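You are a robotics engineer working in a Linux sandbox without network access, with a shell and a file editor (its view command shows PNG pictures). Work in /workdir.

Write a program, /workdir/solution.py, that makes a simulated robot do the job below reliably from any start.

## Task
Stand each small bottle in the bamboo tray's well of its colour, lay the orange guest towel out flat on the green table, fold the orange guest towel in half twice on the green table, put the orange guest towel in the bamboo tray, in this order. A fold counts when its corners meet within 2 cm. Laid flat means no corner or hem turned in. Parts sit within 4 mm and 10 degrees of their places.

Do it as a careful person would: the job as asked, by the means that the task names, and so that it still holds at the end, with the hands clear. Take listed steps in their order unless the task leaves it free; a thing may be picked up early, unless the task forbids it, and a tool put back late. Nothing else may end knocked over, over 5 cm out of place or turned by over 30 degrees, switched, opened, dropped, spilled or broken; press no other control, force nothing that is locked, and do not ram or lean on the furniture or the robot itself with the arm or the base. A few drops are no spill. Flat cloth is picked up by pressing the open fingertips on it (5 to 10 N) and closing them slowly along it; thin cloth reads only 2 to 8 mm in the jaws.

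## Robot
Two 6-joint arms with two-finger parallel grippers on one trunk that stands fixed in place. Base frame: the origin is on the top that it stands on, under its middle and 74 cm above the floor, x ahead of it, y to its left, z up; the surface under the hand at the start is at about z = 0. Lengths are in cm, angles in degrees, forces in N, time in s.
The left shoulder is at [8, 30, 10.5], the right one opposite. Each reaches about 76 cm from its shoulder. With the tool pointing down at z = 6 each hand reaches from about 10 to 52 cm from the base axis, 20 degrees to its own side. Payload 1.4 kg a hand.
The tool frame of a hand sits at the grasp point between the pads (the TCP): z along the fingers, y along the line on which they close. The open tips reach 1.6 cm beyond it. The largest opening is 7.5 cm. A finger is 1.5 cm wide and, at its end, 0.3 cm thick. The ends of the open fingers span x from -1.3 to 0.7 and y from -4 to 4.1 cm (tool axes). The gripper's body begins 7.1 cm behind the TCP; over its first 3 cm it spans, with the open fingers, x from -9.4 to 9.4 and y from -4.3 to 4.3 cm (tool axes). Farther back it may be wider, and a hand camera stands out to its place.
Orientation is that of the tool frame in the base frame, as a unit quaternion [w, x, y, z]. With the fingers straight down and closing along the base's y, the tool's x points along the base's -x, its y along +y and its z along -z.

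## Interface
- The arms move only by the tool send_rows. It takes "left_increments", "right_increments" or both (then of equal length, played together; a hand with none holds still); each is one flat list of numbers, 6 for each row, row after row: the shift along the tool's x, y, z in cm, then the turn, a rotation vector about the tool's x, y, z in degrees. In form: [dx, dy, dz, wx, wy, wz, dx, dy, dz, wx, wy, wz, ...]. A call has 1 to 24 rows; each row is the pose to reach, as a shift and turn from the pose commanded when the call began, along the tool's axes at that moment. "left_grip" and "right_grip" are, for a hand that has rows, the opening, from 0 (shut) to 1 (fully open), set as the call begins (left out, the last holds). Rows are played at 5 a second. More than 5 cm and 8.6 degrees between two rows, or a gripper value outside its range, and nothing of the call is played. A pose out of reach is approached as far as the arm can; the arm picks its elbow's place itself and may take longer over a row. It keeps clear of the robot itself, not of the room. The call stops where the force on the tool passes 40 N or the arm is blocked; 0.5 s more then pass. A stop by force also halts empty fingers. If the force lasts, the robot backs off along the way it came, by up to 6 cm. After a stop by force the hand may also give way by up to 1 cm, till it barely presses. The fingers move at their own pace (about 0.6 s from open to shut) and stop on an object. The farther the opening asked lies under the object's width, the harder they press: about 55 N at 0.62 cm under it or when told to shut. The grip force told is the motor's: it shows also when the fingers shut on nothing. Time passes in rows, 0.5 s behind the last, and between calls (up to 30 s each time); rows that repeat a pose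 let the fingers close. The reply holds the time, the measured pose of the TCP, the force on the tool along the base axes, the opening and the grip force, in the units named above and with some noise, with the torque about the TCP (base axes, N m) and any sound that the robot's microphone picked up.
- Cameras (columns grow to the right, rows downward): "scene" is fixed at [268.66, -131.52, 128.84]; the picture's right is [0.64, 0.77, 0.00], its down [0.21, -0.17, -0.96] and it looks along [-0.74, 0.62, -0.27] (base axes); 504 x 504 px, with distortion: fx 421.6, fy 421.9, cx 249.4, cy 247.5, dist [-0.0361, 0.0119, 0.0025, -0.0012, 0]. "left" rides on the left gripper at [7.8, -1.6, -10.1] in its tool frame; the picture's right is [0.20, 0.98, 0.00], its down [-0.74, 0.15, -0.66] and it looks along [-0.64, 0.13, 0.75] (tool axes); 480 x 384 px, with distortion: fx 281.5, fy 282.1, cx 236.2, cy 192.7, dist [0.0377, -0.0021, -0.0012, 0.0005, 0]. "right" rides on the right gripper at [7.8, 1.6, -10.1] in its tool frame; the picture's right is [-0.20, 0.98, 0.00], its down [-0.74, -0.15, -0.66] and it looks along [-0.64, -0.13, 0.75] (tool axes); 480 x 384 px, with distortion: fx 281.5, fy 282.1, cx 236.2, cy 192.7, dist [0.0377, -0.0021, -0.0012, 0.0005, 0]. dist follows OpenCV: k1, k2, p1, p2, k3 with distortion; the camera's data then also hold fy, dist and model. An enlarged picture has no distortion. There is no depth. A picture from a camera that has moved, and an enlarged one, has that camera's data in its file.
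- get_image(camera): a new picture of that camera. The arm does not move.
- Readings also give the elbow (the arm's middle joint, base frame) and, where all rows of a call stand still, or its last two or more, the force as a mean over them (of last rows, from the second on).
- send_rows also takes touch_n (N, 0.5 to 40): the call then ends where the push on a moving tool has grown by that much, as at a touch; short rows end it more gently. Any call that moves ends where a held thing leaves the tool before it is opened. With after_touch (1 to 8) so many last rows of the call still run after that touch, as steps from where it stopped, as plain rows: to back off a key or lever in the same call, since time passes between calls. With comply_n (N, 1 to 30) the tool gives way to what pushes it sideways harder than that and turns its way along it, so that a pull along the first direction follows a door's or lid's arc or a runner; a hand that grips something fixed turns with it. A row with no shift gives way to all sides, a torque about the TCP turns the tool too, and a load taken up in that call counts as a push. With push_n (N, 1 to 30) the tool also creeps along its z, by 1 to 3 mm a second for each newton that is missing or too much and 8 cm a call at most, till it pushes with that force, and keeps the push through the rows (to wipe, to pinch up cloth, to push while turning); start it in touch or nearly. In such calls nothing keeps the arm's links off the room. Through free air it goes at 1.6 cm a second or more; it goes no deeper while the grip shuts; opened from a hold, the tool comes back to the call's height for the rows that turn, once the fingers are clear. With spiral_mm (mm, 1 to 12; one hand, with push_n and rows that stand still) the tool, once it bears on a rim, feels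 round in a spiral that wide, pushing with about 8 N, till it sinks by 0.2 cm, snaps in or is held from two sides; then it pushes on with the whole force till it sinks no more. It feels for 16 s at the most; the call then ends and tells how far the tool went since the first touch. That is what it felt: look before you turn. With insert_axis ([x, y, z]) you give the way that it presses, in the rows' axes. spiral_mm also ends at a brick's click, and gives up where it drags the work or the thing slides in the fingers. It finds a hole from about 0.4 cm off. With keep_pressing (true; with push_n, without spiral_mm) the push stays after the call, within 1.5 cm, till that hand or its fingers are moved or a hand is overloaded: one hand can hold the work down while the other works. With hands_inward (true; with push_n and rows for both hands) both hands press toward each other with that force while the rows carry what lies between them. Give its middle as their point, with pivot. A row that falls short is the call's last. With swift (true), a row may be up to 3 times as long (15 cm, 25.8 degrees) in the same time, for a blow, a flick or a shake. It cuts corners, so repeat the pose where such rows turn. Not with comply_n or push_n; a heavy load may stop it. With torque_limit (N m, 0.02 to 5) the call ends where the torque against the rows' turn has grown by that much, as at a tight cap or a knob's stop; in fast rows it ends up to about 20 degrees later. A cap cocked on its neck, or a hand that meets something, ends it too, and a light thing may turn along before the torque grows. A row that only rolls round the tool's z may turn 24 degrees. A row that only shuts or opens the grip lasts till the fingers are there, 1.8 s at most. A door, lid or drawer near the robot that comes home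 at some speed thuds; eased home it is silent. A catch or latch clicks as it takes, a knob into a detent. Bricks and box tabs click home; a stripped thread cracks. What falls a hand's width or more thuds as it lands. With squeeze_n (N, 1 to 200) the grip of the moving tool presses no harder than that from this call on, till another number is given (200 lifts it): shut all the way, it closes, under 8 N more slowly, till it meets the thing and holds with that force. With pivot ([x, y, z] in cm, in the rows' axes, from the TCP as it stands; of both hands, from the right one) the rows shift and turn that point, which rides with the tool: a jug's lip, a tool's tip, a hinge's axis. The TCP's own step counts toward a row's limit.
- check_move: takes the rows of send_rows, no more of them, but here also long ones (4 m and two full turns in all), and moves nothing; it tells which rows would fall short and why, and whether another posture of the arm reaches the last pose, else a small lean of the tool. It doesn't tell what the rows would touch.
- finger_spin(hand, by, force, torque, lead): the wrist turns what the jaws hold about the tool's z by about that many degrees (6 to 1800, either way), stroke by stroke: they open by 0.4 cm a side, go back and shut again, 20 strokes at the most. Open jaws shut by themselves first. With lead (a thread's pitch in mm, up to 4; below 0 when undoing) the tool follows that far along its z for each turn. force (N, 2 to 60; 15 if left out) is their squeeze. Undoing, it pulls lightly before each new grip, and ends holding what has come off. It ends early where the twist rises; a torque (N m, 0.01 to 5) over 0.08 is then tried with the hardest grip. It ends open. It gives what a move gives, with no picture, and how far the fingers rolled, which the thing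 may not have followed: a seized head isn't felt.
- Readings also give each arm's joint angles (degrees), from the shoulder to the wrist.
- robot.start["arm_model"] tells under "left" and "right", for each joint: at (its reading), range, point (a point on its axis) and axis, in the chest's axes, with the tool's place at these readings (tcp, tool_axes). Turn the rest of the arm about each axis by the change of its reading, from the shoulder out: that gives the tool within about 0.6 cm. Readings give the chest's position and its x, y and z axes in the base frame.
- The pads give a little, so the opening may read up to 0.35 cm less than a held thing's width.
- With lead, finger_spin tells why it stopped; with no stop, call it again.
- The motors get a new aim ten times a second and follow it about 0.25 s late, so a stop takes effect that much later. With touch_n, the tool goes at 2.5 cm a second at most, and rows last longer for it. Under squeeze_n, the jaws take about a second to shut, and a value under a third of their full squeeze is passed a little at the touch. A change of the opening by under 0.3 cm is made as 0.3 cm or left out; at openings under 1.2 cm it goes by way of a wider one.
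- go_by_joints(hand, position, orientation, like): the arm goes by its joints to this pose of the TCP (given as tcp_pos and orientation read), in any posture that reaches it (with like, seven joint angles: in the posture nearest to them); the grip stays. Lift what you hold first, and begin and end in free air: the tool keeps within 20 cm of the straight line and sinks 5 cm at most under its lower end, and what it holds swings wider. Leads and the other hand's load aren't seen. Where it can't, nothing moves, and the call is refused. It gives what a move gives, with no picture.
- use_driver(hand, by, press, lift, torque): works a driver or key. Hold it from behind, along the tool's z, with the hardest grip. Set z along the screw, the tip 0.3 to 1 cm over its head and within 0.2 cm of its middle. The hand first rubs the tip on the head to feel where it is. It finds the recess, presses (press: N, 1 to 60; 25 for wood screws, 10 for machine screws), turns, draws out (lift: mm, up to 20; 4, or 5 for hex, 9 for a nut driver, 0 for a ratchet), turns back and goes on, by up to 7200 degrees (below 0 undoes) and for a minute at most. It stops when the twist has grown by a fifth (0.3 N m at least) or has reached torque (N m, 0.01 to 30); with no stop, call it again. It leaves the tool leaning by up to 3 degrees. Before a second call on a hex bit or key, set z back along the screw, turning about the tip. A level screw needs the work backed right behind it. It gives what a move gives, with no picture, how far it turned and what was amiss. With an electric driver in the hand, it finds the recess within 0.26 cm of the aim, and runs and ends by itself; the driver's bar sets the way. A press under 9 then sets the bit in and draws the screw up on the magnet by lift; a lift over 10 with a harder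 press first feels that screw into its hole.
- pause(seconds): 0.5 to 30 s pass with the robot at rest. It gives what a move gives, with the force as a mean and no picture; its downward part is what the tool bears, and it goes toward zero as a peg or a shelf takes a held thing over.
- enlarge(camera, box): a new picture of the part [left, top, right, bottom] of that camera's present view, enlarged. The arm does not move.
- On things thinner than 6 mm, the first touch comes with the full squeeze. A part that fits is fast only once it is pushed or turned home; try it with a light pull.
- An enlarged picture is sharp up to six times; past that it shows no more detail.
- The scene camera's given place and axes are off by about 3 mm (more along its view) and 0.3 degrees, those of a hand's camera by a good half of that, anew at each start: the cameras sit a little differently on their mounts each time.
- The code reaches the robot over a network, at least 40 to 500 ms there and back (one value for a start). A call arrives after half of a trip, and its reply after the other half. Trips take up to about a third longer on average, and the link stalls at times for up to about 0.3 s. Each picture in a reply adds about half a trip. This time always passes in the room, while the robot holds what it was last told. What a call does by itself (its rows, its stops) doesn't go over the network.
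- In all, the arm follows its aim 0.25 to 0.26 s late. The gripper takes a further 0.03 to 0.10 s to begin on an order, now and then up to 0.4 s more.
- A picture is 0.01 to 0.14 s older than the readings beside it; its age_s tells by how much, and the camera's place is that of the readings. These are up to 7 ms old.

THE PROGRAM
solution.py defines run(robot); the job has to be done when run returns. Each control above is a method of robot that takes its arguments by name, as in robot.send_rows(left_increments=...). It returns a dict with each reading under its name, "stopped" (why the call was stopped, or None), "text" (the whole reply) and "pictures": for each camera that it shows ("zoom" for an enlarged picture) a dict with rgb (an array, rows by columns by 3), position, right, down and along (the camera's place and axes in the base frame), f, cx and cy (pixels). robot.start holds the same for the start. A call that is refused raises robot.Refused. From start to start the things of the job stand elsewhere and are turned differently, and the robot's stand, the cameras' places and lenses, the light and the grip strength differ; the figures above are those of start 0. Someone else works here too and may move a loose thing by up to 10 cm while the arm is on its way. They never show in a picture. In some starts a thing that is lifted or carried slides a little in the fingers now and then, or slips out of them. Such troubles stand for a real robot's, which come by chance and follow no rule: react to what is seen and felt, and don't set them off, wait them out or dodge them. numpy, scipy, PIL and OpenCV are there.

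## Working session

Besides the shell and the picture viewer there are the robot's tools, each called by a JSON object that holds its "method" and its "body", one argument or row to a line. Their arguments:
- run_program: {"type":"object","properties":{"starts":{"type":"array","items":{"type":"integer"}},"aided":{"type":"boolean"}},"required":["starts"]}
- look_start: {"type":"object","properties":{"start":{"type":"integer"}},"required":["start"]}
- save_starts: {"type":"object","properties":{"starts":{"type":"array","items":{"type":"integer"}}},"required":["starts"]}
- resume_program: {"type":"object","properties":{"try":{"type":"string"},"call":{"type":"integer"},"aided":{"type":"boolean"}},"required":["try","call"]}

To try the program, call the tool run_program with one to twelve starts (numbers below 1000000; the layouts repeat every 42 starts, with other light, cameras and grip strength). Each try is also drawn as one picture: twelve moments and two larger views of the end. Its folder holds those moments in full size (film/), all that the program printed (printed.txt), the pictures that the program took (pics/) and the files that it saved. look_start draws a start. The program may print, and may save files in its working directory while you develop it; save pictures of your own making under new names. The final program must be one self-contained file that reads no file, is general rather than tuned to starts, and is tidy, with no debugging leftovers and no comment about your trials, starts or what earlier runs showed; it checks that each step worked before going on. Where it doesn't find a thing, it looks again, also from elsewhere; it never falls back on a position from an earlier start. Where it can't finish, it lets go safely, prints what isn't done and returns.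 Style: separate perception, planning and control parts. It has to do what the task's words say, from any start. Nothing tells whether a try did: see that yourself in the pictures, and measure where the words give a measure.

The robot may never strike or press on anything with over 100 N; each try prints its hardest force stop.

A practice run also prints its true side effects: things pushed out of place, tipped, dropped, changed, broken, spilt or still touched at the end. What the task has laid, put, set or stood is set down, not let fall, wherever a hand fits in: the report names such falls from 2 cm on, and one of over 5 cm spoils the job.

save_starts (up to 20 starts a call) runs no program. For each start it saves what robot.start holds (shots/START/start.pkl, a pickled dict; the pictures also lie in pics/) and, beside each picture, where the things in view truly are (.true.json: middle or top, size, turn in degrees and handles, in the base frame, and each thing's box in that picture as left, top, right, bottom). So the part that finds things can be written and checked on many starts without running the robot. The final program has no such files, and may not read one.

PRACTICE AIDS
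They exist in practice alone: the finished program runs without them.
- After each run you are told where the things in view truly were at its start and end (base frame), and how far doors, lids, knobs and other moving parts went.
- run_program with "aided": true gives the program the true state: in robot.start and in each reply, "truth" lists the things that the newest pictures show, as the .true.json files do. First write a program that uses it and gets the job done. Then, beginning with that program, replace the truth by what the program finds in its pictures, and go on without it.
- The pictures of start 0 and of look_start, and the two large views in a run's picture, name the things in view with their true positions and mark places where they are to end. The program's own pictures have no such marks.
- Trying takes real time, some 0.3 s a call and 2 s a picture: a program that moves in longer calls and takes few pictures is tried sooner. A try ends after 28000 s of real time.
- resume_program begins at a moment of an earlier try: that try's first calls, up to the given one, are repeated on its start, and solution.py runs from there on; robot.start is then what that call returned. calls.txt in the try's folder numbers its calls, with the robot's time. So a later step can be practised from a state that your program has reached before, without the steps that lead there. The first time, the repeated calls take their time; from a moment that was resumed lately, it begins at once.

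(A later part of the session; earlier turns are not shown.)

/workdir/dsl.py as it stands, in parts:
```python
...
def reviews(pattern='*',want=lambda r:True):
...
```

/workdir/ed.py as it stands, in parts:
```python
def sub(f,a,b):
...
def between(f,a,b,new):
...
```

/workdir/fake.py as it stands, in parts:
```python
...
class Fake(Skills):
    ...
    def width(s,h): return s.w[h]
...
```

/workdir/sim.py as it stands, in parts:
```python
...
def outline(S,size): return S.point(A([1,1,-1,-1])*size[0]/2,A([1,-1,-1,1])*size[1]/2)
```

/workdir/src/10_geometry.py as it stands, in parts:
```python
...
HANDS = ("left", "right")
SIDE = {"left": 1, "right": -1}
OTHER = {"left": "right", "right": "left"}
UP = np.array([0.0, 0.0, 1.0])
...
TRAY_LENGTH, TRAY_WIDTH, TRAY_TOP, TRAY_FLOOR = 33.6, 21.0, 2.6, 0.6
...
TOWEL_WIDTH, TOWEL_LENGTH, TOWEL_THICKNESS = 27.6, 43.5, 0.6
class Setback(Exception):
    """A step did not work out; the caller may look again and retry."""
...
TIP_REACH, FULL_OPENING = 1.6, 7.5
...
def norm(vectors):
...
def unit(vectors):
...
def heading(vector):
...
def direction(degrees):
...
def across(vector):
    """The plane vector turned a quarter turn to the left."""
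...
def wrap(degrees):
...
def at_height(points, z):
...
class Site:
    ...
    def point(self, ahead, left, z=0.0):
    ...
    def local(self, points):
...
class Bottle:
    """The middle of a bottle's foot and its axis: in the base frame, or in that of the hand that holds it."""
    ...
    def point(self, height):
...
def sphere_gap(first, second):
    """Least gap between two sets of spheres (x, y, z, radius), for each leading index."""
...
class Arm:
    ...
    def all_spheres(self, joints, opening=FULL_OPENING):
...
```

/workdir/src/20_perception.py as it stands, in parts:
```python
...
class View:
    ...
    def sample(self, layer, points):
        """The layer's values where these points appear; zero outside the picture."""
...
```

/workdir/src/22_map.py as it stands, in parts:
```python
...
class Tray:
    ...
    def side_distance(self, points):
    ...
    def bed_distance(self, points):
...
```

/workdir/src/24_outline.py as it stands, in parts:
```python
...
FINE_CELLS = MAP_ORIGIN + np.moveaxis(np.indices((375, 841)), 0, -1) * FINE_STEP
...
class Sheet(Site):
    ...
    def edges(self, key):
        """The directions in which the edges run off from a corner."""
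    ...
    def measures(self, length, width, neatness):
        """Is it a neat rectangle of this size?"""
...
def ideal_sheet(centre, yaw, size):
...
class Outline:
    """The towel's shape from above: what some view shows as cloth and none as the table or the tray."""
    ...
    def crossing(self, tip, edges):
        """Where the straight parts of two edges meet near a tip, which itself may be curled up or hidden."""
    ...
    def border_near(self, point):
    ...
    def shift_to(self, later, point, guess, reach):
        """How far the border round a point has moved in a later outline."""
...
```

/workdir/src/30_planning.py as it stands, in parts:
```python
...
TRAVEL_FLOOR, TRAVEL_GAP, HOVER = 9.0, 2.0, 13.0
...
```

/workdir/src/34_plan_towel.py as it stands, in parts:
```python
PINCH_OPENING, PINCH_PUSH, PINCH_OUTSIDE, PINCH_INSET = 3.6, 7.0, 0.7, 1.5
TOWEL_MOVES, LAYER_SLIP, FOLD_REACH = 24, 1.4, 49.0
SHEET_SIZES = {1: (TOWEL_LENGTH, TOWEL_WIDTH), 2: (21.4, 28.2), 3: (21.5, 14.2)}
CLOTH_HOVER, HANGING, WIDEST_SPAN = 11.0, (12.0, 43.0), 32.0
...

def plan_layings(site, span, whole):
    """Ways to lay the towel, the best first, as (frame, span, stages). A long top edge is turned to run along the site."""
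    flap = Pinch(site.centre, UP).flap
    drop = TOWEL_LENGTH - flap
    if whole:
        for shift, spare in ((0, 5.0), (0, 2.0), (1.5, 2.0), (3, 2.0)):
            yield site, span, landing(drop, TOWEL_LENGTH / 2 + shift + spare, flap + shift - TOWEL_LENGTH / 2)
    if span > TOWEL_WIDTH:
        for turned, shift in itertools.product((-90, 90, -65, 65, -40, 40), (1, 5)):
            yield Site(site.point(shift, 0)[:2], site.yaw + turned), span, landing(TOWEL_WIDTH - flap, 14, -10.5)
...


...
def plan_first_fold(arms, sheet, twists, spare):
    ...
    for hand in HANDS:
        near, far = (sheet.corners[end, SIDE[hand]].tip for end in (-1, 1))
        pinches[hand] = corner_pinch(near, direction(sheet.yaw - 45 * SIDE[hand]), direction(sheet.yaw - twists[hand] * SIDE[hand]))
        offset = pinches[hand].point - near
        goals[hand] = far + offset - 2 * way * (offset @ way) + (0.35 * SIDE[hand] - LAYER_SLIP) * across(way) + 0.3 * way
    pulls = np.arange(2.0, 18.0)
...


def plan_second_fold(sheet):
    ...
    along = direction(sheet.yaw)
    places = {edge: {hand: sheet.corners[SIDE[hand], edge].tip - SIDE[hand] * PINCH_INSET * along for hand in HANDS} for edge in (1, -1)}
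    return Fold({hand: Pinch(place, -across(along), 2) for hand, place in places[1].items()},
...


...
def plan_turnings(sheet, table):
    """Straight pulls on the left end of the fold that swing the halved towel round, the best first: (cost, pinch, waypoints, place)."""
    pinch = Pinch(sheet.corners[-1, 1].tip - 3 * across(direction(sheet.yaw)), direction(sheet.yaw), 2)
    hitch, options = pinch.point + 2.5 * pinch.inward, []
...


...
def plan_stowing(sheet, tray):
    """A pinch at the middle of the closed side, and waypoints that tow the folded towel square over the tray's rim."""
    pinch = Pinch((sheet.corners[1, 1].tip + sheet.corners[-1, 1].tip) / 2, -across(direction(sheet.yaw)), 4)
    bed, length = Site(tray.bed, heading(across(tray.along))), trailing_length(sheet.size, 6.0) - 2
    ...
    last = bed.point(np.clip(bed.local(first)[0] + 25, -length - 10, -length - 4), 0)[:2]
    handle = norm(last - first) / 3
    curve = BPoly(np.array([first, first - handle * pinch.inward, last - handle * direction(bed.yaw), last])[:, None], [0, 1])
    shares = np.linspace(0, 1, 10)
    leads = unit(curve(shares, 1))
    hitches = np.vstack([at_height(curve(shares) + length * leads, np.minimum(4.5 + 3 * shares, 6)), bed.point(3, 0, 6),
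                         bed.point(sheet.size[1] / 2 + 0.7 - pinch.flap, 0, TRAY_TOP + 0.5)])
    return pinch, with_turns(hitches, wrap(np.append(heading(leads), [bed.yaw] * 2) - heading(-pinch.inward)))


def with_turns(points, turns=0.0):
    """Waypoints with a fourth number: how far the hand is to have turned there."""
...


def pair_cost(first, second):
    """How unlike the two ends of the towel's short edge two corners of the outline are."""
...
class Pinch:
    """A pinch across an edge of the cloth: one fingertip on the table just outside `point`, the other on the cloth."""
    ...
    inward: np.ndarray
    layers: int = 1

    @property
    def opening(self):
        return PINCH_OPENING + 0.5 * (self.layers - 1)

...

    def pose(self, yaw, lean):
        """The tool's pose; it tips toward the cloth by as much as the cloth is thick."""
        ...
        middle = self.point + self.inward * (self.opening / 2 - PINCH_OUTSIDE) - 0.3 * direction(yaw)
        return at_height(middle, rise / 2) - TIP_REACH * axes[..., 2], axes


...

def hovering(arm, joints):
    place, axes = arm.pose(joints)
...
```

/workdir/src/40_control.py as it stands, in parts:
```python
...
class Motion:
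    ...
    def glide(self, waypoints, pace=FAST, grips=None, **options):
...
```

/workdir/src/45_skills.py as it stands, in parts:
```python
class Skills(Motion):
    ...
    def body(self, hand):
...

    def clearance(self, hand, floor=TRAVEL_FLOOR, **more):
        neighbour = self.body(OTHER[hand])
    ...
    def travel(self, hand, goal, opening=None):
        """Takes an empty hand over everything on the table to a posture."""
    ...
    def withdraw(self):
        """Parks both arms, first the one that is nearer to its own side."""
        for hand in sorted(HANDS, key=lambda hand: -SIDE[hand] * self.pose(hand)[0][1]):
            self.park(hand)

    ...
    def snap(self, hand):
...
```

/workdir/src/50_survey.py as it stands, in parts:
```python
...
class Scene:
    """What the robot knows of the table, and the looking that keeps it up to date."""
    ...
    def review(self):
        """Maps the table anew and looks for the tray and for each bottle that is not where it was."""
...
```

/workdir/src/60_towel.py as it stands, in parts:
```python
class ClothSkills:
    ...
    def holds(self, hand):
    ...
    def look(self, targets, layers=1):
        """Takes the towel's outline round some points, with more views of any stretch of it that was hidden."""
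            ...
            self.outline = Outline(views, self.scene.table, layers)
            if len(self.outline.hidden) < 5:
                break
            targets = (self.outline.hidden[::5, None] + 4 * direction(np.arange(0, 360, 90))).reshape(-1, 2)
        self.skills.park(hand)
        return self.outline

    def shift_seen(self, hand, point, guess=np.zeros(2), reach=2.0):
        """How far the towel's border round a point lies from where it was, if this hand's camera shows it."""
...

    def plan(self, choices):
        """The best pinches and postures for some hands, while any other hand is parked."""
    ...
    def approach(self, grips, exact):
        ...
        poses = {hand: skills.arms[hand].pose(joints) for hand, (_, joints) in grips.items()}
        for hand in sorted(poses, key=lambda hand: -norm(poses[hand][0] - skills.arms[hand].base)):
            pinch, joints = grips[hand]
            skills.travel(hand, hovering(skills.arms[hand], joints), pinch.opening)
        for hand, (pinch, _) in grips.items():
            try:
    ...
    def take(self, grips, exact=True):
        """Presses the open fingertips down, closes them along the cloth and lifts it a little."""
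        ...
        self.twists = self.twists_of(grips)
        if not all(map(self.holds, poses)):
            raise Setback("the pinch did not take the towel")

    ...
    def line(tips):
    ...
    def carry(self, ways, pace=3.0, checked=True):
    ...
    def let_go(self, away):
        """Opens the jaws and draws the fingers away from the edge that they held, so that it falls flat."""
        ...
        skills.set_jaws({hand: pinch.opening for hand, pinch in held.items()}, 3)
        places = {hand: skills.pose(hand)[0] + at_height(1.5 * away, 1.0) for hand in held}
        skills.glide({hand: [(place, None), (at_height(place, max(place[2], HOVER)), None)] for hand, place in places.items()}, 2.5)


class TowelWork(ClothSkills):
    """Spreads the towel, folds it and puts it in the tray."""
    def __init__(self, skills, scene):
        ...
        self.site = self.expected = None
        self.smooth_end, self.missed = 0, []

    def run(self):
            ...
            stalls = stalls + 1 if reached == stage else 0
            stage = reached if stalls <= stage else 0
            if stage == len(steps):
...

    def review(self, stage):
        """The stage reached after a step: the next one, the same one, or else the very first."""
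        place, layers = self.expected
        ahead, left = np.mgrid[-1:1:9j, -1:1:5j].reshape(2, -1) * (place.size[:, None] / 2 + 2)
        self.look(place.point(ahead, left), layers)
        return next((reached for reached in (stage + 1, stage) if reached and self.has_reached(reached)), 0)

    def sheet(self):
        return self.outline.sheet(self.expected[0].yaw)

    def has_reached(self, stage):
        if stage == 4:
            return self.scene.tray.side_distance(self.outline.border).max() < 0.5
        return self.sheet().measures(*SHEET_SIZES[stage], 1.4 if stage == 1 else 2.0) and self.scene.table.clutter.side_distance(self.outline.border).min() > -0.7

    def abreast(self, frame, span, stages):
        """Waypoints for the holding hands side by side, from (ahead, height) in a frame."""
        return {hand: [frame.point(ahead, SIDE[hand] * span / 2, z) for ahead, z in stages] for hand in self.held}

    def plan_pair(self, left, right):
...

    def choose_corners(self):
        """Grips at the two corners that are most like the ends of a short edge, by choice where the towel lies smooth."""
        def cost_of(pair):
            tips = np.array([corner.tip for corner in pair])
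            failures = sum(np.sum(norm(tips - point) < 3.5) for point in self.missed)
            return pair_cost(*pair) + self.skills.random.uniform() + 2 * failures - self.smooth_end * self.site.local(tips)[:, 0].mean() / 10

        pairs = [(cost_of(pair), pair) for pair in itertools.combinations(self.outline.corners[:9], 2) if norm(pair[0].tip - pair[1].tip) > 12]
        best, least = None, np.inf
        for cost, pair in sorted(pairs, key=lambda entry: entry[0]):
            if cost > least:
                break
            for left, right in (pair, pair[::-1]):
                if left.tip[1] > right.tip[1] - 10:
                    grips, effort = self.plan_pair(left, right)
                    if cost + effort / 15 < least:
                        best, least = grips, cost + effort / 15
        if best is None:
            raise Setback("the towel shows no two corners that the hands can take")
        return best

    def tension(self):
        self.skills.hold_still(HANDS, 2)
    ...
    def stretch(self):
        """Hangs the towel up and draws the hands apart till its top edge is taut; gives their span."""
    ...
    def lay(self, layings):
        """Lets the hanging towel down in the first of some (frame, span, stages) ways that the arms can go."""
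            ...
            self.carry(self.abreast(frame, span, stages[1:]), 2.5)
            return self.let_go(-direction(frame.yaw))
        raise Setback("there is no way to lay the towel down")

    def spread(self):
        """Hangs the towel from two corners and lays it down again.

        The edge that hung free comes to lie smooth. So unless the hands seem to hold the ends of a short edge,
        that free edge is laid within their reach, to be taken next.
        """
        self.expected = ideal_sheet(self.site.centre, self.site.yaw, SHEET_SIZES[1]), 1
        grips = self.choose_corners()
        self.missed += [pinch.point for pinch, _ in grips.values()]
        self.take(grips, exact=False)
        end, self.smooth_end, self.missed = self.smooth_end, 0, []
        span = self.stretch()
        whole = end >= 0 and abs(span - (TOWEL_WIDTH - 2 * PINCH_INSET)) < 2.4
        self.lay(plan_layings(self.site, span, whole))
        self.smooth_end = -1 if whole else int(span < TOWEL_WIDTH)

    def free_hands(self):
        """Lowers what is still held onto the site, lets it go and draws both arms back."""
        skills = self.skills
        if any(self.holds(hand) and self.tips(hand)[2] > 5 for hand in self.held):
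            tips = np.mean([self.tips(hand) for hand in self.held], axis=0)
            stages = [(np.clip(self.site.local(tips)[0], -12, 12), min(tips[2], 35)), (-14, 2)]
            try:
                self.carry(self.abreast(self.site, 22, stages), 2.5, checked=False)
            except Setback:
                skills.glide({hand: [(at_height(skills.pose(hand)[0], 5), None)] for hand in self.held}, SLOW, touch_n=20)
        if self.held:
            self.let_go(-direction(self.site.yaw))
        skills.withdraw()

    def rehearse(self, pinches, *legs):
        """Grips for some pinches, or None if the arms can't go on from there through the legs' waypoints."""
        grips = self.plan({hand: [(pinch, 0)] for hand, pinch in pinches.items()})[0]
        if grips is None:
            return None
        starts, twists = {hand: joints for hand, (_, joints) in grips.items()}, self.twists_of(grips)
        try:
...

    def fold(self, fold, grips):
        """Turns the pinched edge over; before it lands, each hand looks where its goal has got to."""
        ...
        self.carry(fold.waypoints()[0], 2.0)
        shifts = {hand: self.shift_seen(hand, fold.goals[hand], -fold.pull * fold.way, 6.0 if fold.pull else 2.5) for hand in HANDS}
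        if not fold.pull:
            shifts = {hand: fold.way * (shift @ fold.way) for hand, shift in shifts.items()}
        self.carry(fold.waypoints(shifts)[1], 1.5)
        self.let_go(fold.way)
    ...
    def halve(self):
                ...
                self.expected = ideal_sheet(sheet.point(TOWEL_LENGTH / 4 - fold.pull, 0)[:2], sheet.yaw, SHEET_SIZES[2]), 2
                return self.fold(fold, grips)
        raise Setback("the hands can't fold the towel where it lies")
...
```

View /workdir/view/m.png

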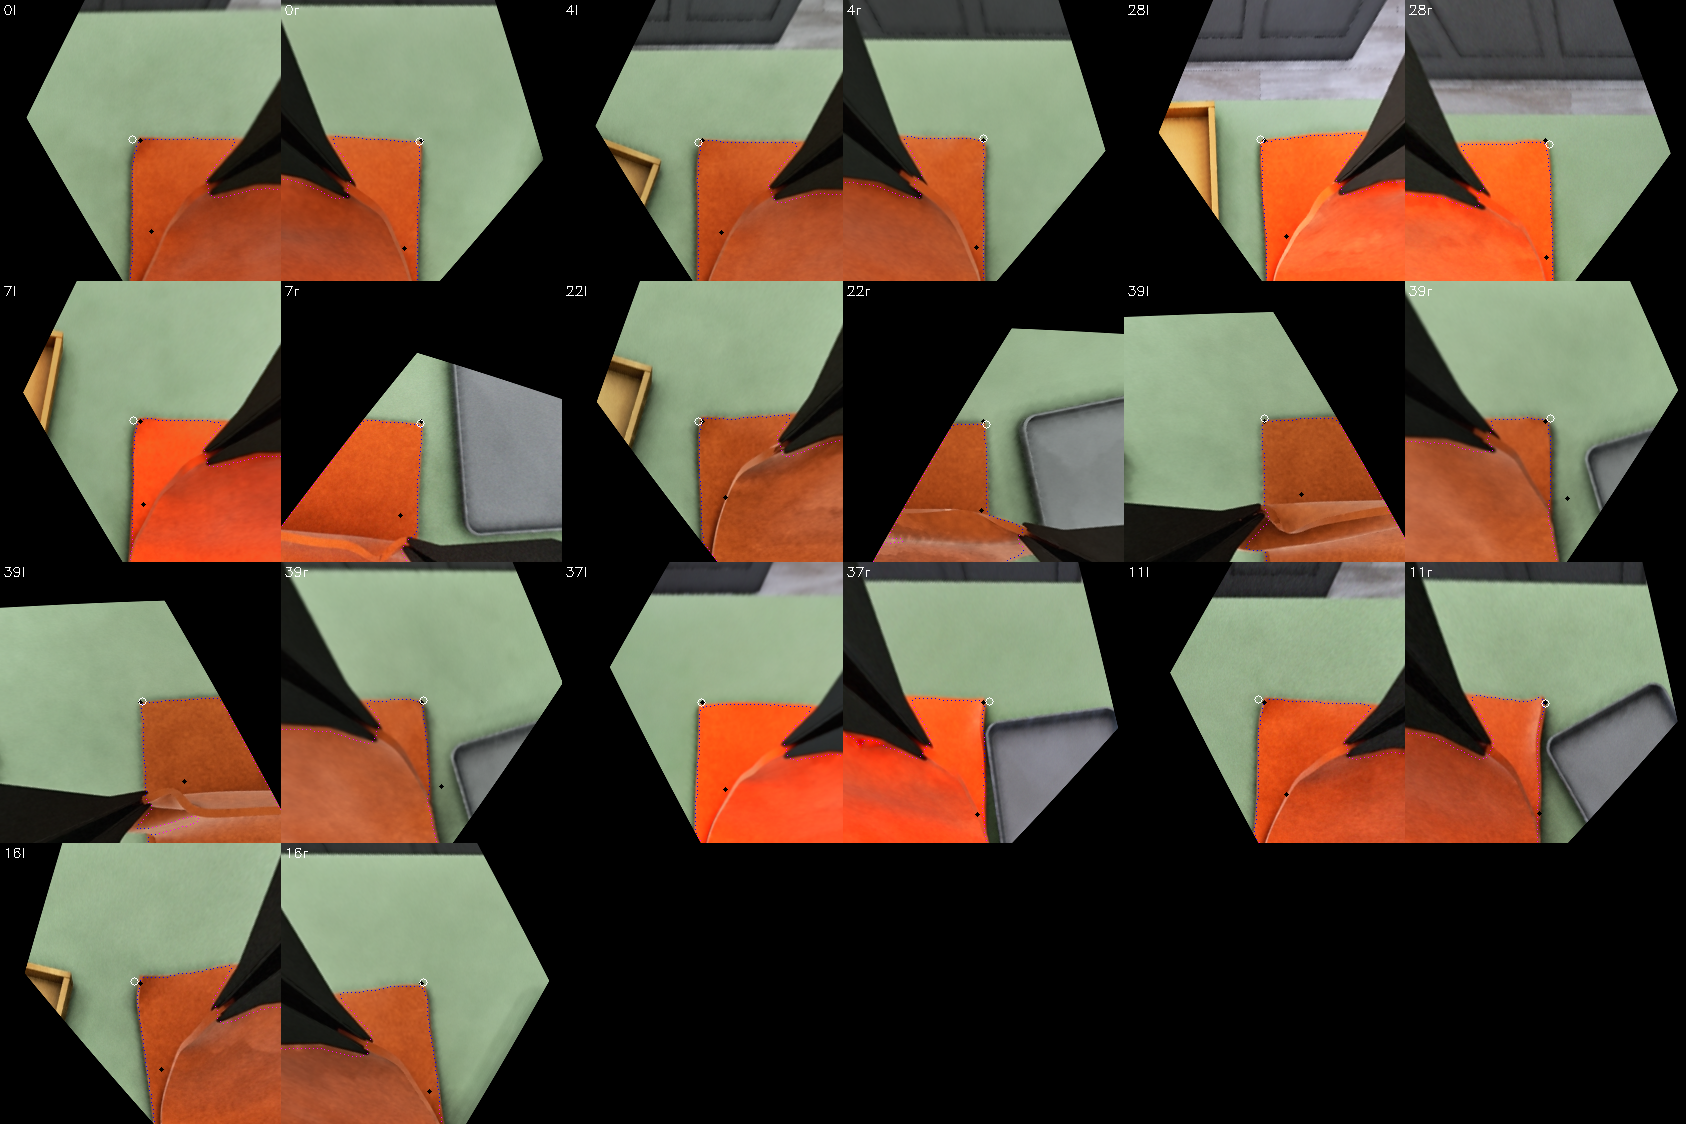

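```bash
cd /workdir && python3 - <<'EOF'
from ed import *
P='src/34_plan_towel.py';W='src/60_towel.py'
sub(P,"TOWEL_MOVES, LAYER_SLIP, FOLD_REACH = 24, 1.4, 49.0","TOWEL_MOVES, LAYER_SLIP, FOLD_REACH = 45, 1.7, 49.0\nSURE_CORNER, WORST_PAIR = 2.0, 14.0")
sub(P,"SHEET_SIZES = {1: (TOWEL_LENGTH, TOWEL_WIDTH), 2: (21.4, 28.2), 3: (21.5, 14.2)}","SHEET_SIZES = {1: (TOWEL_LENGTH, TOWEL_WIDTH), 2: (21.4, 28.2), 3: (22.0, 14.6)}")
sub(P,'''def plan_layings(site, span, whole):
    """Ways to lay the towel, the best first, as (frame, span, stages). A long top edge is turned to run along the site."""''','''def plan_layings(site, span, whole=False, sideways=False):
    """Ways to lay the towel, the best first, as (frame, span, stages): at its whole length, sideways, or short."""''')
sub(P,"    if span > TOWEL_WIDTH:\n        for turned","    if sideways:\n        for turned")
sub(P,"near, far = (sheet.corners[end, SIDE[hand]].tip for end in (-1, 1))","near, far = (sheet.corners[end, SIDE[hand]] for end in (-1, 1))")
sub(P,"(0.35 * SIDE[hand] - LAYER_SLIP) * across(way) + 0.3 * way","(0.3 * SIDE[hand] - LAYER_SLIP) * across(way) - 0.25 * way")
sub(P,"sheet.corners[SIDE[hand], edge].tip - SIDE[hand] * PINCH_INSET * along","sheet.corners[SIDE[hand], edge] - SIDE[hand] * 2.2 * along")
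sub(P,"sheet.corners[-1, 1].tip - 3","sheet.corners[-1, 1] - 3")
sub(P,"(sheet.corners[1, 1].tip + sheet.corners[-1, 1].tip) / 2","(sheet.corners[1, 1] + sheet.corners[-1, 1]) / 2")
sub(P,'''    layers: int = 1

    @property
    def opening''','''    layers: int = 1
    floor: float = 0.0

    @property
    def opening''')
sub(P,"return at_height(middle, rise / 2) - TIP_REACH","return at_height(middle, self.floor + rise / 2) - TIP_REACH")
sub(P,'''def hovering(arm, joints):''','''def top_pinches(outline):
    """Pinches with both fingertips on the cloth, which take its top layer only: near its corners, or else anywhere."""
    for corner in outline.corners[:6]:
        middle = unit(corner.edges.sum(axis=0))
        yield Pinch(corner.tip + 4.5 * middle, middle, floor=0.8), 5 * corner.doubt
    cells = FINE_CELLS[::20, ::20]
    for cell in cells[outline.outside(cells) < -2.5][::3]:
        yield Pinch(cell, direction(0), floor=0.8), 40


def hovering(arm, joints):''')
between(P,"    handle = norm(last - first) / 3\n","def with_turns",'''    handle = norm(last - first) / 3
    curve = BPoly(np.array([first, first - handle * pinch.inward, last - handle * direction(bed.yaw), last])[:, None], [0, 1])
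    shares = np.linspace(0, 1, 10 if bed.local(last - first + bed.centre)[0] > 2 else 1)
    leads = unit(curve(shares, 1))
    hitches = np.vstack([at_height(curve(shares) + length * leads, np.minimum(4.5 + 3 * shares, 6)), bed.point(3, 0, 6),
                         bed.point(sheet.size[1] / 2 + 0.7 - pinch.flap, 0, TRAY_TOP + 0.5)])
    return pinch, with_turns(hitches, wrap(np.append(heading(leads), [bed.yaw] * 2) - heading(-pinch.inward)))


''')
sub(W,'''            if len(self.outline.hidden) < 5:
                break
            targets = (self.outline.hidden[::5, None] + 4 * direction(np.arange(0, 360, 90))).reshape(-1, 2)
''','''            hidden = self.outline.border[self.outline.is_hidden]
            if len(hidden) < 10:
                break
            targets = (hidden[::5, None] + 4 * direction(np.arange(0, 360, 90))).reshape(-1, 2)
''')
between(W,"    def shift_seen(","    def plan(self",'''    def shift_seen(self, hand, point, guess=np.zeros(2), reach=2.0, edges=None):
        """How far the border round a point, or a corner with these edges, has moved, if this hand's camera shows it."""
        view = self.skills.snap(hand)
        if view.sample(view.lit, at_height(self.outline.border_near(point) + guess, TOWEL_THICKNESS)).mean() < 0.6:
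            return guess
        later = Outline([view], self.scene.table, self.outline.layers)
        shift = self.outline.shift_to(later, point, guess, reach)
        return shift if edges is None else later.crossing(point + shift, edges) - point

''')
sub(W,'''        for hand in sorted(poses, key=lambda hand: -norm(poses[hand][0] - skills.arms[hand].base)):
            pinch, joints = grips[hand]
            skills.travel(hand, hovering(skills.arms[hand], joints), pinch.opening)
''','''        hovers = {hand: hovering(skills.arms[hand], joints) for hand, (_, joints) in grips.items()}
        for hand in sorted(poses, key=lambda hand: (skills.gap(hand, hovers[hand]) < 3, -norm(poses[hand][0] - skills.arms[hand].base))):
            skills.travel(hand, hovers[hand], grips[hand][0].opening)
''')
sub(W,'''        if not all(map(self.holds, poses)):
            raise Setback("the pinch did not take the towel")''','''        if not all(self.holds(hand) and skills.width(hand) > 0.3 * (pinch.layers > 1) for hand, pinch in self.held.items()):
            raise Setback("the pinch did not take the towel")''')
sub(W,'''        places = {hand: skills.pose(hand)[0] + at_height(1.5 * away, 1.0) for hand in held}
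        skills.glide({hand: [(place, None), (at_height(place, max(place[2], HOVER)), None)] for hand, place in places.items()}, 2.5)
''','''        places = {hand: skills.pose(hand)[0] + at_height(1.5 * away, 1.0) for hand in held}
        skills.glide({hand: [(place, None), (place + 1.5 * UP, None)] for hand, place in places.items()}, 2.5)
        skills.withdraw()
''')
sub(W,"        self.smooth_end, self.missed = 0, []","        self.far_end_smooth, self.whole_layings, self.missed = False, 0, []")
sub(W,"            stage = reached if stalls <= stage else 0","            stage = reached if stalls <= 2 * stage else 0")
between(W,"    def review(self, stage):","    def sheet(self)",'''    def review(self, stage):
        """The stage reached after a step: the next one or the same one, or else, after a second look, the very first."""
        place, layers = self.expected
        targets = place.point(*np.mgrid[-1:1:9j, -1:1:5j].reshape(2, -1) * (place.size[:, None] / 2 + 2))
        for _ in range(2 if stage else 1):
            targets = self.look(targets, layers).border[::15]
            for reached in (stage + 1, stage):
                if reached and self.has_reached(reached):
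                    return reached
        return 0

''')
between(W,"    def has_reached(self, stage):","    def abreast(",'''    def has_reached(self, stage):
        border = self.outline.border
        if stage == 1:
            return self.sheet().measures(*SHEET_SIZES[1], 1.4) and self.scene.table.clutter.side_distance(border).min() > -1
        if stage == 4:
            return self.sheet().measures(*SHEET_SIZES[3], 2.5) and self.scene.tray.bed_distance(border).max() < 1
        return self.sheet().measures(*SHEET_SIZES[stage], 2.0)

''')
between(W,"    def choose_corners(self):","    def tension(self)",'''    def choose_corners(self):
        """The two corners that are most like the ends of a short edge, with grips for them; None if there are none."""
        def cost_of(pair):
            tips = np.array([corner.tip for corner in pair])
            failures = sum(np.sum(norm(tips - point) < 3.5) for point in self.missed)
            farness = self.site.local(tips)[:, 0].mean() - self.site.local(self.outline.border)[:, 0].max()
            return pair_cost(*pair) + self.skills.random.uniform() + 2 * failures + self.far_end_smooth * min(-farness / 8, 3)

        corners = [corner for corner in self.outline.corners if self.scene.table.inside(corner.tip) > 1.2][:9]
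        pairs = [(cost_of(pair), pair) for pair in itertools.combinations(corners, 2) if norm(pair[0].tip - pair[1].tip) > 12]
        best, least = None, WORST_PAIR
        for cost, pair in sorted(pairs, key=lambda entry: entry[0]):
            for left, right in (pair, pair[::-1]):
                if cost < least and left.tip[1] > right.tip[1] - 10:
                    grips, effort = self.plan_pair(left, right)
                    if cost + effort / 15 < least:
                        best, least = (pair, grips), cost + effort / 15
        return best

''')
sub(W,"            return self.let_go(-direction(frame.yaw))\n","            self.far_end_smooth = frame is self.site and len(self.held) == 2\n            return self.let_go(-direction(frame.yaw))\n")
between(W,"    def spread(self):","    def free_hands(self)",'''    def spread(self):
        """Hangs the towel from two corners and lays it down again.

        The edge that hung free comes to lie smooth. So unless the hands seem to hold the ends of a short edge,
        that free edge is laid within their reach, to be taken next. A long top edge is laid along the site.
        """
        self.expected = ideal_sheet(self.site.centre, self.site.yaw, SHEET_SIZES[1]), 1
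        doubled = self.outline.area < 0.6 * TOWEL_LENGTH * TOWEL_WIDTH and self.sheet().raggedness < 2
        choice = None if doubled else self.choose_corners()
        if choice is None:
            return self.shake_out()
        pair, grips = choice
        self.seize(grips)
        span = self.stretch()
        whole = self.whole_layings < 2 and abs(span - (TOWEL_WIDTH - 2 * PINCH_INSET)) < 2.4
        self.whole_layings = self.whole_layings + 1 if whole else 0
        self.lay(plan_layings(self.site, span, whole, span > TOWEL_WIDTH and max(corner.doubt for corner in pair) < SURE_CORNER))

    def seize(self, grips):
        """Pinches the crumpled towel, and notes the places till a pinch has held."""
        self.missed += [pinch.point for pinch, _ in grips.values()]
        self.take(grips, exact=False)
        self.far_end_smooth, self.missed = False, []

    def shake_out(self):
        """Hangs the towel from its top layer alone, which opens any fold, and drags it down onto the site."""
        pinches = [(pinch, cost + 30 * sum(norm(pinch.point - point) < 3.5 for point in self.missed)) for pinch, cost in top_pinches(self.outline)]
        grips = min((self.plan({hand: pinches}) for hand in HANDS), key=lambda plan: plan[1])[0]
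        if grips is None:
            raise Setback("the hands can't get at the towel")
        self.seize(grips)
        self.whole_layings = 0
        self.carry({hand: [at_height(self.tips(hand), 15), *way] for hand, way in self.abreast(self.site, 4, [HANGING]).items()})
        self.lay(plan_layings(self.site, 4))

''')
sub(W,'''        shifts = {hand: self.shift_seen(hand, fold.goals[hand], -fold.pull * fold.way, 6.0 if fold.pull else 2.5) for hand in HANDS}
        if not fold.pull:
            shifts = {hand: fold.way * (shift @ fold.way) for hand, shift in shifts.items()}
''','''        if fold.pull:
            corners = {hand: (sheet.corners[1, SIDE[hand]], sheet.edges((1, SIDE[hand]))) for hand in HANDS}
            shifts = {hand: self.shift_seen(hand, tip, -fold.pull * fold.way, 6.0, edges) for hand, (tip, edges) in corners.items()}
        else:
            shifts = {hand: fold.way * (self.shift_seen(hand, fold.goals[hand], reach=2.5) @ fold.way) for hand in HANDS}
''')
sub(W,"    def fold(self, fold, grips):","    def fold(self, sheet, fold, grips):")
sub(W,"return self.fold(fold, grips)","return self.fold(sheet, fold, grips)")
sub(W,"        self.fold(fold, grips)","        self.fold(sheet, fold, grips)")
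S='src/45_skills.py'
sub(S,'''    def clearance(self, hand, floor''','''    def gap(self, hand, joints):
        """How far an arm in these postures stays from the other one."""
        return sphere_gap(self.arms[hand].all_spheres(joints), self.body(OTHER[hand])).min()

    def clearance(self, hand, floor''')
sub(S,'''        """Parks both arms, first the one that is nearer to its own side."""
        for hand in sorted(HANDS, key=lambda hand: -SIDE[hand] * self.pose(hand)[0][1]):
''','''        """Parks both arms: first one that can rise freely, and of two such the one that is nearer to its own side."""
        def urgency(hand):
            place = self.pose(hand)[0]
            return min(self.gap(hand, self.line(hand, [(at_height(place, max(place[2], HOVER)), None)])[-12:]), 2), SIDE[hand] * place[1]

        for hand in sorted(HANDS, key=urgency, reverse=True):
''')
EOF
sed -n 1,12p src/50_survey.py; grep -n "def rated_postures" -A12 src/*.py; cat > t60.py <<'EOF'
"""offline corner choice on all stage-0 states"""
from dsl import *
from fake import Fake
for r in reviews(sys.argv[1],lambda r:r['now']==0):
    if r['was']>0 or r['truth']['lies_open']>.97: continue
    k=Fake(int(r['run'].split('start')[1])%42);k.arms=r['arms'];sc=Scene(k);sc.table,sc.tray=r['table'],r['tray'];sc.bottles={c:Bottle(at_height(w,.6),UP) for c,w in sc.tray.wells.items()}
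    W=TowelWork(k,sc);W.site=r['site'];W.outline=o=Outline(r['V'],r['table']);W.expected=ideal_sheet(W.site.centre,W.site.yaw,SHEET_SIZES[1]),1;W.far_end_smooth=r['was']==0
    t=time.time();rag=W.sheet().raggedness;ch=W.choose_corners();C=r['C'][:,:2]
    d=lambda c:f"c{norm(C-c.tip).argmin()}+{norm(C-c.tip).min():.0f}({c.doubt:.1f})"
    print(r['run'][9:],r['n'],f"open {r['truth']['lies_open']} area {o.area/1200:.2f} rag {rag:.1f}",*(map(d,ch[0]) if ch else '-'),'%.1f'%pair_cost(*ch[0]) if ch else '','| true seen',*[d(c) for c in o.corners if norm(C-c.tip).min()<2],f'{time.time()-t:.0f}s',flush=True)
EOF
export OMP_NUM_THREADS=1; (python3 t60.py '053_start[0-2]*' > /tmp/a.txt 2>&1 &  python3 t60.py '053_start[3-7]*' > /tmp/b.txt 2>&1; wait); cat /tmp/a.txt /tmp/b.txt
```

```text
# ======================================================================================
# The job
# ======================================================================================


def persist(step, attempts, recover=None):
    """Runs a step until it works out, with a recovery before each new attempt."""
    for attempt in range(attempts):
        try:
            if attempt and recover:
                recover()
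src/32_plan_bottles.py:24:def rated_postures(arm, places, axes, clearance):
src/32_plan_bottles.py-25-    """The joints for several tool poses, and the cost of each: infinite if out of reach or not clear of things."""
src/32_plan_bottles.py-26-    joints = arm.solve(places, axes)
src/32_plan_bottles.py-27-    hover = arm.reach(at_height(places, HOVER), axes)
src/32_plan_bottles.py-28-    margins = np.minimum(arm.joint_margin(joints), arm.joint_margin(arm.solve(places + UP, axes)))
src/32_plan_bottles.py-29-    gaps = np.minimum(clearance(joints), clearance(hover))
src/32_plan_bottles.py-30-    costs = np.abs(joints[:, 5]) / 20 + 30 * np.maximum(1.5 - gaps, 0) + np.maximum(10 - margins, 0) / 2
src/32_plan_bottles.py-31-    costs += np.maximum(LOADED_SHOULDER - hover[:, 1], 0)
src/32_plan_bottles.py-32-    costs[(margins < 2) | (gaps < 0.1) | (arm.joint_margin(hover) < 1.5)] = np.inf
src/32_plan_bottles.py-33-    return joints, costs
src/32_plan_bottles.py-34-
src/32_plan_bottles.py-35-
src/32_plan_bottles.py-36-def best_posture(arm, places, axes, clearance, extra_costs):
0 330 open 0.27 area 0.27 rag 3.5 c2+1(1.1) c3+2(2.0) 5.5 | true seen c2+1(1.1) 1s
0 375 open 0.84 area 0.84 rag 4.0 c1+0(0.8) c2+1(1.0) 2.3 | true seen c1+0(0.8) c2+1(1.0) 0s
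11 319 open 0.27 area 0.24 rag 2.0 c3+2(2.1) c2+1(2.4) 7.1 | true seen c2+1(2.4) 1s
11 367 open 0.87 area 0.88 rag 4.3 c1+0(1.2) c2+0(1.2) 2.7 | true seen c1+0(1.2) c2+0(1.2) 0s
11 479 open 0.28 area 0.28 rag 1.4 c3+5(0.6) c0+5(1.3) 2.7 | true seen 0s
11 503 open 0.28 area 0.29 rag 1.3 c3+5(0.9) c0+5(1.1) 3.0 | true seen 0s
11 524 open 0.29 area 0.28 rag 1.2 c1+3(0.6) c2+5(4.2) 5.1 | true seen 0s
11 548 open 0.29 area 0.29 rag 1.1 c3+5(1.0) c0+5(1.5) 3.0 | true seen 0s
11 569 open 0.29 area 0.28 rag 1.4 c3+4(1.6) c0+5(1.6) 3.9 | true seen 0s
11 593 open 0.29 area 0.29 rag 1.7 c3+5(0.6) c0+5(0.7) 1.9 | true seen 0s
11 623 open 0.29 area 0.29 rag 1.6 c1+4(1.1) c2+5(3.7) 5.3 | true seen 0s
11 644 open 0.29 area 0.30 rag 1.8 c0+5(1.6) c3+5(1.7) 4.0 | true seen 0s
11 668 open 0.3 area 0.30 rag 2.5 c0+5(0.9) c3+4(1.5) 2.8 | true seen 0s
11 689 open 0.3 area 0.30 rag 1.9 c3+4(0.6) c0+5(0.9) 2.2 | true seen 0s
16 335 open 0.27 area 0.23 rag 5.0 c0+6(2.3) c2+6(4.4) 7.8 | true seen 1s
16 389 open 0.85 area 0.86 rag 4.0 c1+0(0.8) c2+0(2.0) 3.3 | true seen c1+0(0.8) c2+0(2.0) c3+2(4.7) 0s
16 421 open 0.54 area 0.54 rag 9.6 c0+6(2.1) c1+14(2.5) 8.2 | true seen c1+0(1.7) 1s
16 480 open 0.43 area 0.43 rag 6.7 c1+0(0.8) c2+12(2.7) 6.7 | true seen c1+0(0.8) c2+1(7.5) 0s
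16 510 open 0.44 area 0.44 rag 8.3 c0+4(1.2) c1+8(3.9) 7.2 | true seen c1+1(1.4) c2+1(13.6) 0s
16 575 open 0.77 area 0.78 rag 6.2 c0+2(1.5) c3+0(1.7) 6.3 | true seen c2+0(0.9) c0+2(1.5) c3+0(1.7) 0s
16 627 open 0.55 area 0.55 rag 6.1 c0+7(2.3) c1+10(3.9) 9.3 | true seen c0+0(0.6) c2+0(9.4) 1s
16 669 open 0.78 area 0.78 rag 4.8 c2+0(0.7) c1+0(1.3) 2.1 | true seen c2+0(0.7) c1+0(1.3) c0+1(4.1) 0s
16 717 open 0.29 area 0.30 rag 2.6 c3+6(1.9) c2+0(5.1) 8.8 | true seen c3+0(1.5) c2+0(5.1) 0s
16 779 open 0.45 area 0.44 rag 9.9 c1+0(0.4) c2+0(2.3) 4.3 | true seen c1+0(0.4) c2+0(2.3) c0+2(13.7) 0s
16 896 open 0.35 area 0.36 rag 0.9 c0+8(1.1) c3+5(2.5) 4.2 | true seen 0s
16 942 open 0.52 area 0.52 rag 0.4 c1+1(0.3) c2+0(1.1) 1.7 | true seen c1+1(0.3) c2+0(1.1) 0s
22 463 open 0.27 area 0.26 rag 3.5 c0+5(3.1) c1+12(3.3) 8.2 | true seen c2+1(2.5) c3+1(7.4) 0s
22 507 open 0.74 area 0.74 rag 4.9 c1+0(0.7) c2+3(3.5) 5.7 | true seen c1+0(0.7) c3+2(8.5) 0s
22 531 open 0.75 area 0.76 rag 4.2 c1+0(0.8) c2+3(4.1) 6.4 | true seen c1+0(0.8) c3+2(14.0) 0s
22 566 open 0.85 area 0.86 rag 3.6 c0+0(0.9) c3+1(1.0) 2.8 | true seen c0+0(0.9) c3+1(1.0) c1+1(1.7) 0s
22 602 open 0.82 area 0.82 rag 1.1 c1+0(0.4) c2+1(0.7) 1.3 | true seen c1+0(0.4) c2+1(0.7) 0s
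28 333 open 0.27 area 0.26 rag 3.4 c0+5(1.9) c2+5(1.9) 6.7 | true seen c2+1(3.1) c3+2(6.7) 1s
28 357 open 0.27 area 0.27 rag 4.7 c0+5(1.2) c2+6(1.5) 5.7 | true seen c2+1(1.7) 1s
28 423 open 0.57 area 0.58 rag 5.1 c1+0(0.7) c2+0(0.8) 3.5 | true seen c1+0(0.7) c2+0(0.8) c3+2(17.8) 0s
28 509 open 0.7 area 0.70 rag 1.8 c0+0(0.3) c3+0(0.7) 1.1 | true seen c0+0(0.3) c3+0(0.7) c2+1(2.2) c1+0(2.6) 0s
28 555 open 0.92 area 0.92 rag 2.9 -  | true seen c3+0(0.5) c1+0(0.8) c2+0(1.3) c0+1(10.6) 0s
28 624 open 0.76 area 0.76 rag 0.5 c1+0(0.0) c2+0(0.9) 1.2 | true seen c1+0(0.0) c3+2(0.6) c2+0(0.9) 0s
32 331 open 0.27 area 0.26 rag 3.7 c3+2(2.1) c1+12(3.5) 8.2 | true seen c2+1(1.6) 2s
32 388 open 0.36 area 0.36 rag 5.6 -  | true seen c1+2(1.7) c0+2(5.9) 1s
32 449 open 0.68 area 0.70 rag 6.1 -  | true seen c1+0(1.1) 0s
32 490 open 0.86 area 0.87 rag 3.1 -  | true seen c2+0(1.0) c1+0(1.0) c0+2(16.1) 1s
32 537 open 0.58 area 0.58 rag 7.7 c0+0(0.7) c1+16(2.4) 4.6 | true seen c0+0(0.7) c2+0(0.8) 1s
32 584 open 0.65 area 0.65 rag 7.8 c0+1(1.4) c1+7(3.4) 5.4 | true seen c0+1(1.4) c3+1(1.6) c2+1(18.1) 1s
32 622 open 0.35 area 0.35 rag 7.4 c2+0(0.4) c1+9(1.2) 3.9 | true seen c2+0(0.4) c0+1(2.2) c1+1(3.9) 0s
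32 673 open 0.51 area 0.50 rag 4.5 c0+13(2.7) c3+12(4.4) 9.5 | true seen c3+0(0.9) c2+0(5.1) 0s
32 713 open 0.69 area 0.69 rag 3.3 -  | true seen c1+0(0.7) c2+0(4.1) 0s
32 766 open 0.41 area 0.41 rag 5.2 c1+2(1.4) c2+3(2.6) 8.1 | true seen c0+0(0.7) c1+2(1.4) 1s
32 804 open 0.68 area 0.68 rag 4.6 c1+10(0.7) c2+4(0.7) 2.3 | true seen c0+0(0.7) 0s
32 854 open 0.67 area 0.68 rag 4.8 c2+16(1.3) c1+10(2.9) 6.2 | true seen c1+0(0.4) c0+0(0.6) 0s
32 886 open 0.67 area 0.68 rag 5.5 c0+0(0.4) c3+7(3.2) 5.7 | true seen c0+0(0.4) c1+0(1.0) 0s
32 940 open 0.79 area 0.80 rag 0.4 c2+0(0.6) c1+0(0.7) 1.5 | true seen c2+0(0.6) c1+0(0.7) 0s
37 448 open 0.27 area 0.26 rag 2.1 c3+2(2.1) c2+1(2.9) 7.1 | true seen c2+1(2.9) 1s
37 498 open 0.68 area 0.68 rag 4.9 c0+0(0.5) c3+2(2.7) 6.2 | true seen c0+0(0.5) c1+0(0.8) c3+2(2.7) 0s
37 600 open 0.74 area 0.75 rag 0.5 c2+0(0.6) c1+0(0.9) 1.8 | true seen c2+0(0.6) c1+0(0.9) c0+1(2.0) 0s
37 710 open 0.32 area 0.33 rag 0.6 c3+7(0.8) c0+7(1.1) 2.1 | true seen 0s
37 751 open 0.58 area 0.60 rag 0.6 c2+0(0.5) c1+0(1.2) 1.9 | true seen c2+0(0.5) c1+0(1.2) 0s
37 790 open 0.34 area 0.34 rag 0.7 c2+5(1.0) c1+6(1.2) 2.6 | true seen 0s
37 829 open 0.77 area 0.78 rag 0.8 c3+2(1.4) c0+2(2.5) 3.9 | true seen 0s
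37 872 open 0.55 area 0.55 rag 0.8 c1+12(0.3) c2+7(0.7) 1.4 | true seen c0+1(1.0) c3+0(1.2) 1s
37 961 open 0.58 area 0.56 rag 13.9 c2+1(0.5) c3+0(0.6) 4.8 | true seen c2+1(0.5) c3+0(0.6) 0s
37 1050 open 0.66 area 0.66 rag 5.4 c3+0(0.9) c0+0(3.2) 4.8 | true seen c3+0(0.9) c0+0(3.2) c2+1(6.0) 0s
39 374 open 0.27 area 0.25 rag 4.0 c2+5(1.8) c3+2(2.0) 6.8 | true seen c2+0(20.1) 1s
39 437 open 0.71 area 0.69 rag 2.2 -  | true seen c1+0(0.8) c2+1(1.3) c3+1(11.2) 0s
39 469 open 0.74 area 0.71 rag 4.1 c3+1(1.2) c0+0(2.7) 4.5 | true seen c3+1(1.2) c0+0(2.7) 1s
39 746 open 0.69 area 0.67 rag 1.7 c3+0(0.7) c0+0(0.9) 1.9 | true seen c3+0(0.7) c0+0(0.9) c2+0(1.1) 0s
4 546 open 0.27 area 0.26 rag 3.7 c0+5(2.4) c1+12(2.8) 7.0 | true seen c2+2(13.4) 0s
4 596 open 0.79 area 0.79 rag 5.6 c1+0(1.1) c2+0(3.0) 5.4 | true seen c0+0(0.3) c1+0(1.1) c2+0(3.0) c3+1(5.3) 0s
4 673 open 0.73 area 0.73 rag 1.5 c3+1(1.0) c0+1(2.2) 3.3 | true seen c3+1(1.0) c2+1(1.3) c0+1(2.2) c1+1(2.3) 0s
4 714 open 0.92 area 0.93 rag 4.4 c3+0(0.4) c0+1(2.5) 3.6 | true seen c3+0(0.4) c1+0(0.7) c2+0(1.2) c0+1(2.5) 0s
4 750 open 0.74 area 0.76 rag 0.7 c1+0(1.1) c2+0(1.3) 2.6 | true seen c0+1(0.6) c1+0(1.1) c2+0(1.3) 0s
4 790 open 0.96 area 0.96 rag 2.2 c0+0(0.8) c3+0(1.5) 2.5 | true seen c0+0(0.8) c1+0(0.9) c3+0(1.5) c2+1(4.1) 0s
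4 828 open 0.8 area 0.82 rag 0.7 c1+0(0.9) c2+0(0.9) 2.1 | true seen c1+0(0.9) c2+0(0.9) 0s
7 336 open 0.27 area 0.26 rag 3.2 c0+5(2.6) c1+12(3.2) 7.6 | true seen c2+1(3.2) 1s
7 383 open 0.79 area 0.79 rag 5.8 c2+1(0.7) c1+1(1.0) 2.5 | true seen c0+0(0.4) c2+1(0.7) c1+1(1.0) c3+1(2.6) 0s
7 605 open 0.26 area 0.30 rag 1.1 -  | true seen c2+1(2.9) 2s
7 665 open 0.26 area 0.30 rag 1.2 -  | true seen c1+0(3.2) 2s
7 725 open 0.26 area 0.29 rag 1.1 -  | true seen c0+0(5.1) 2s
7 779 open 0.26 area 0.30 rag 1.0 -  | true seen c0+1(2.5) 2s
7 798 open 0.26 area 0.28 rag 0.7 -  | true seen c2+0(2.6) 2s
7 814 open 0.26 area 0.28 rag 0.8 -  | true seen c2+0(2.4) 2s
7 830 open 0.26 area 0.27 rag 1.1 -  | true seen c1+1(2.3) 3s
```

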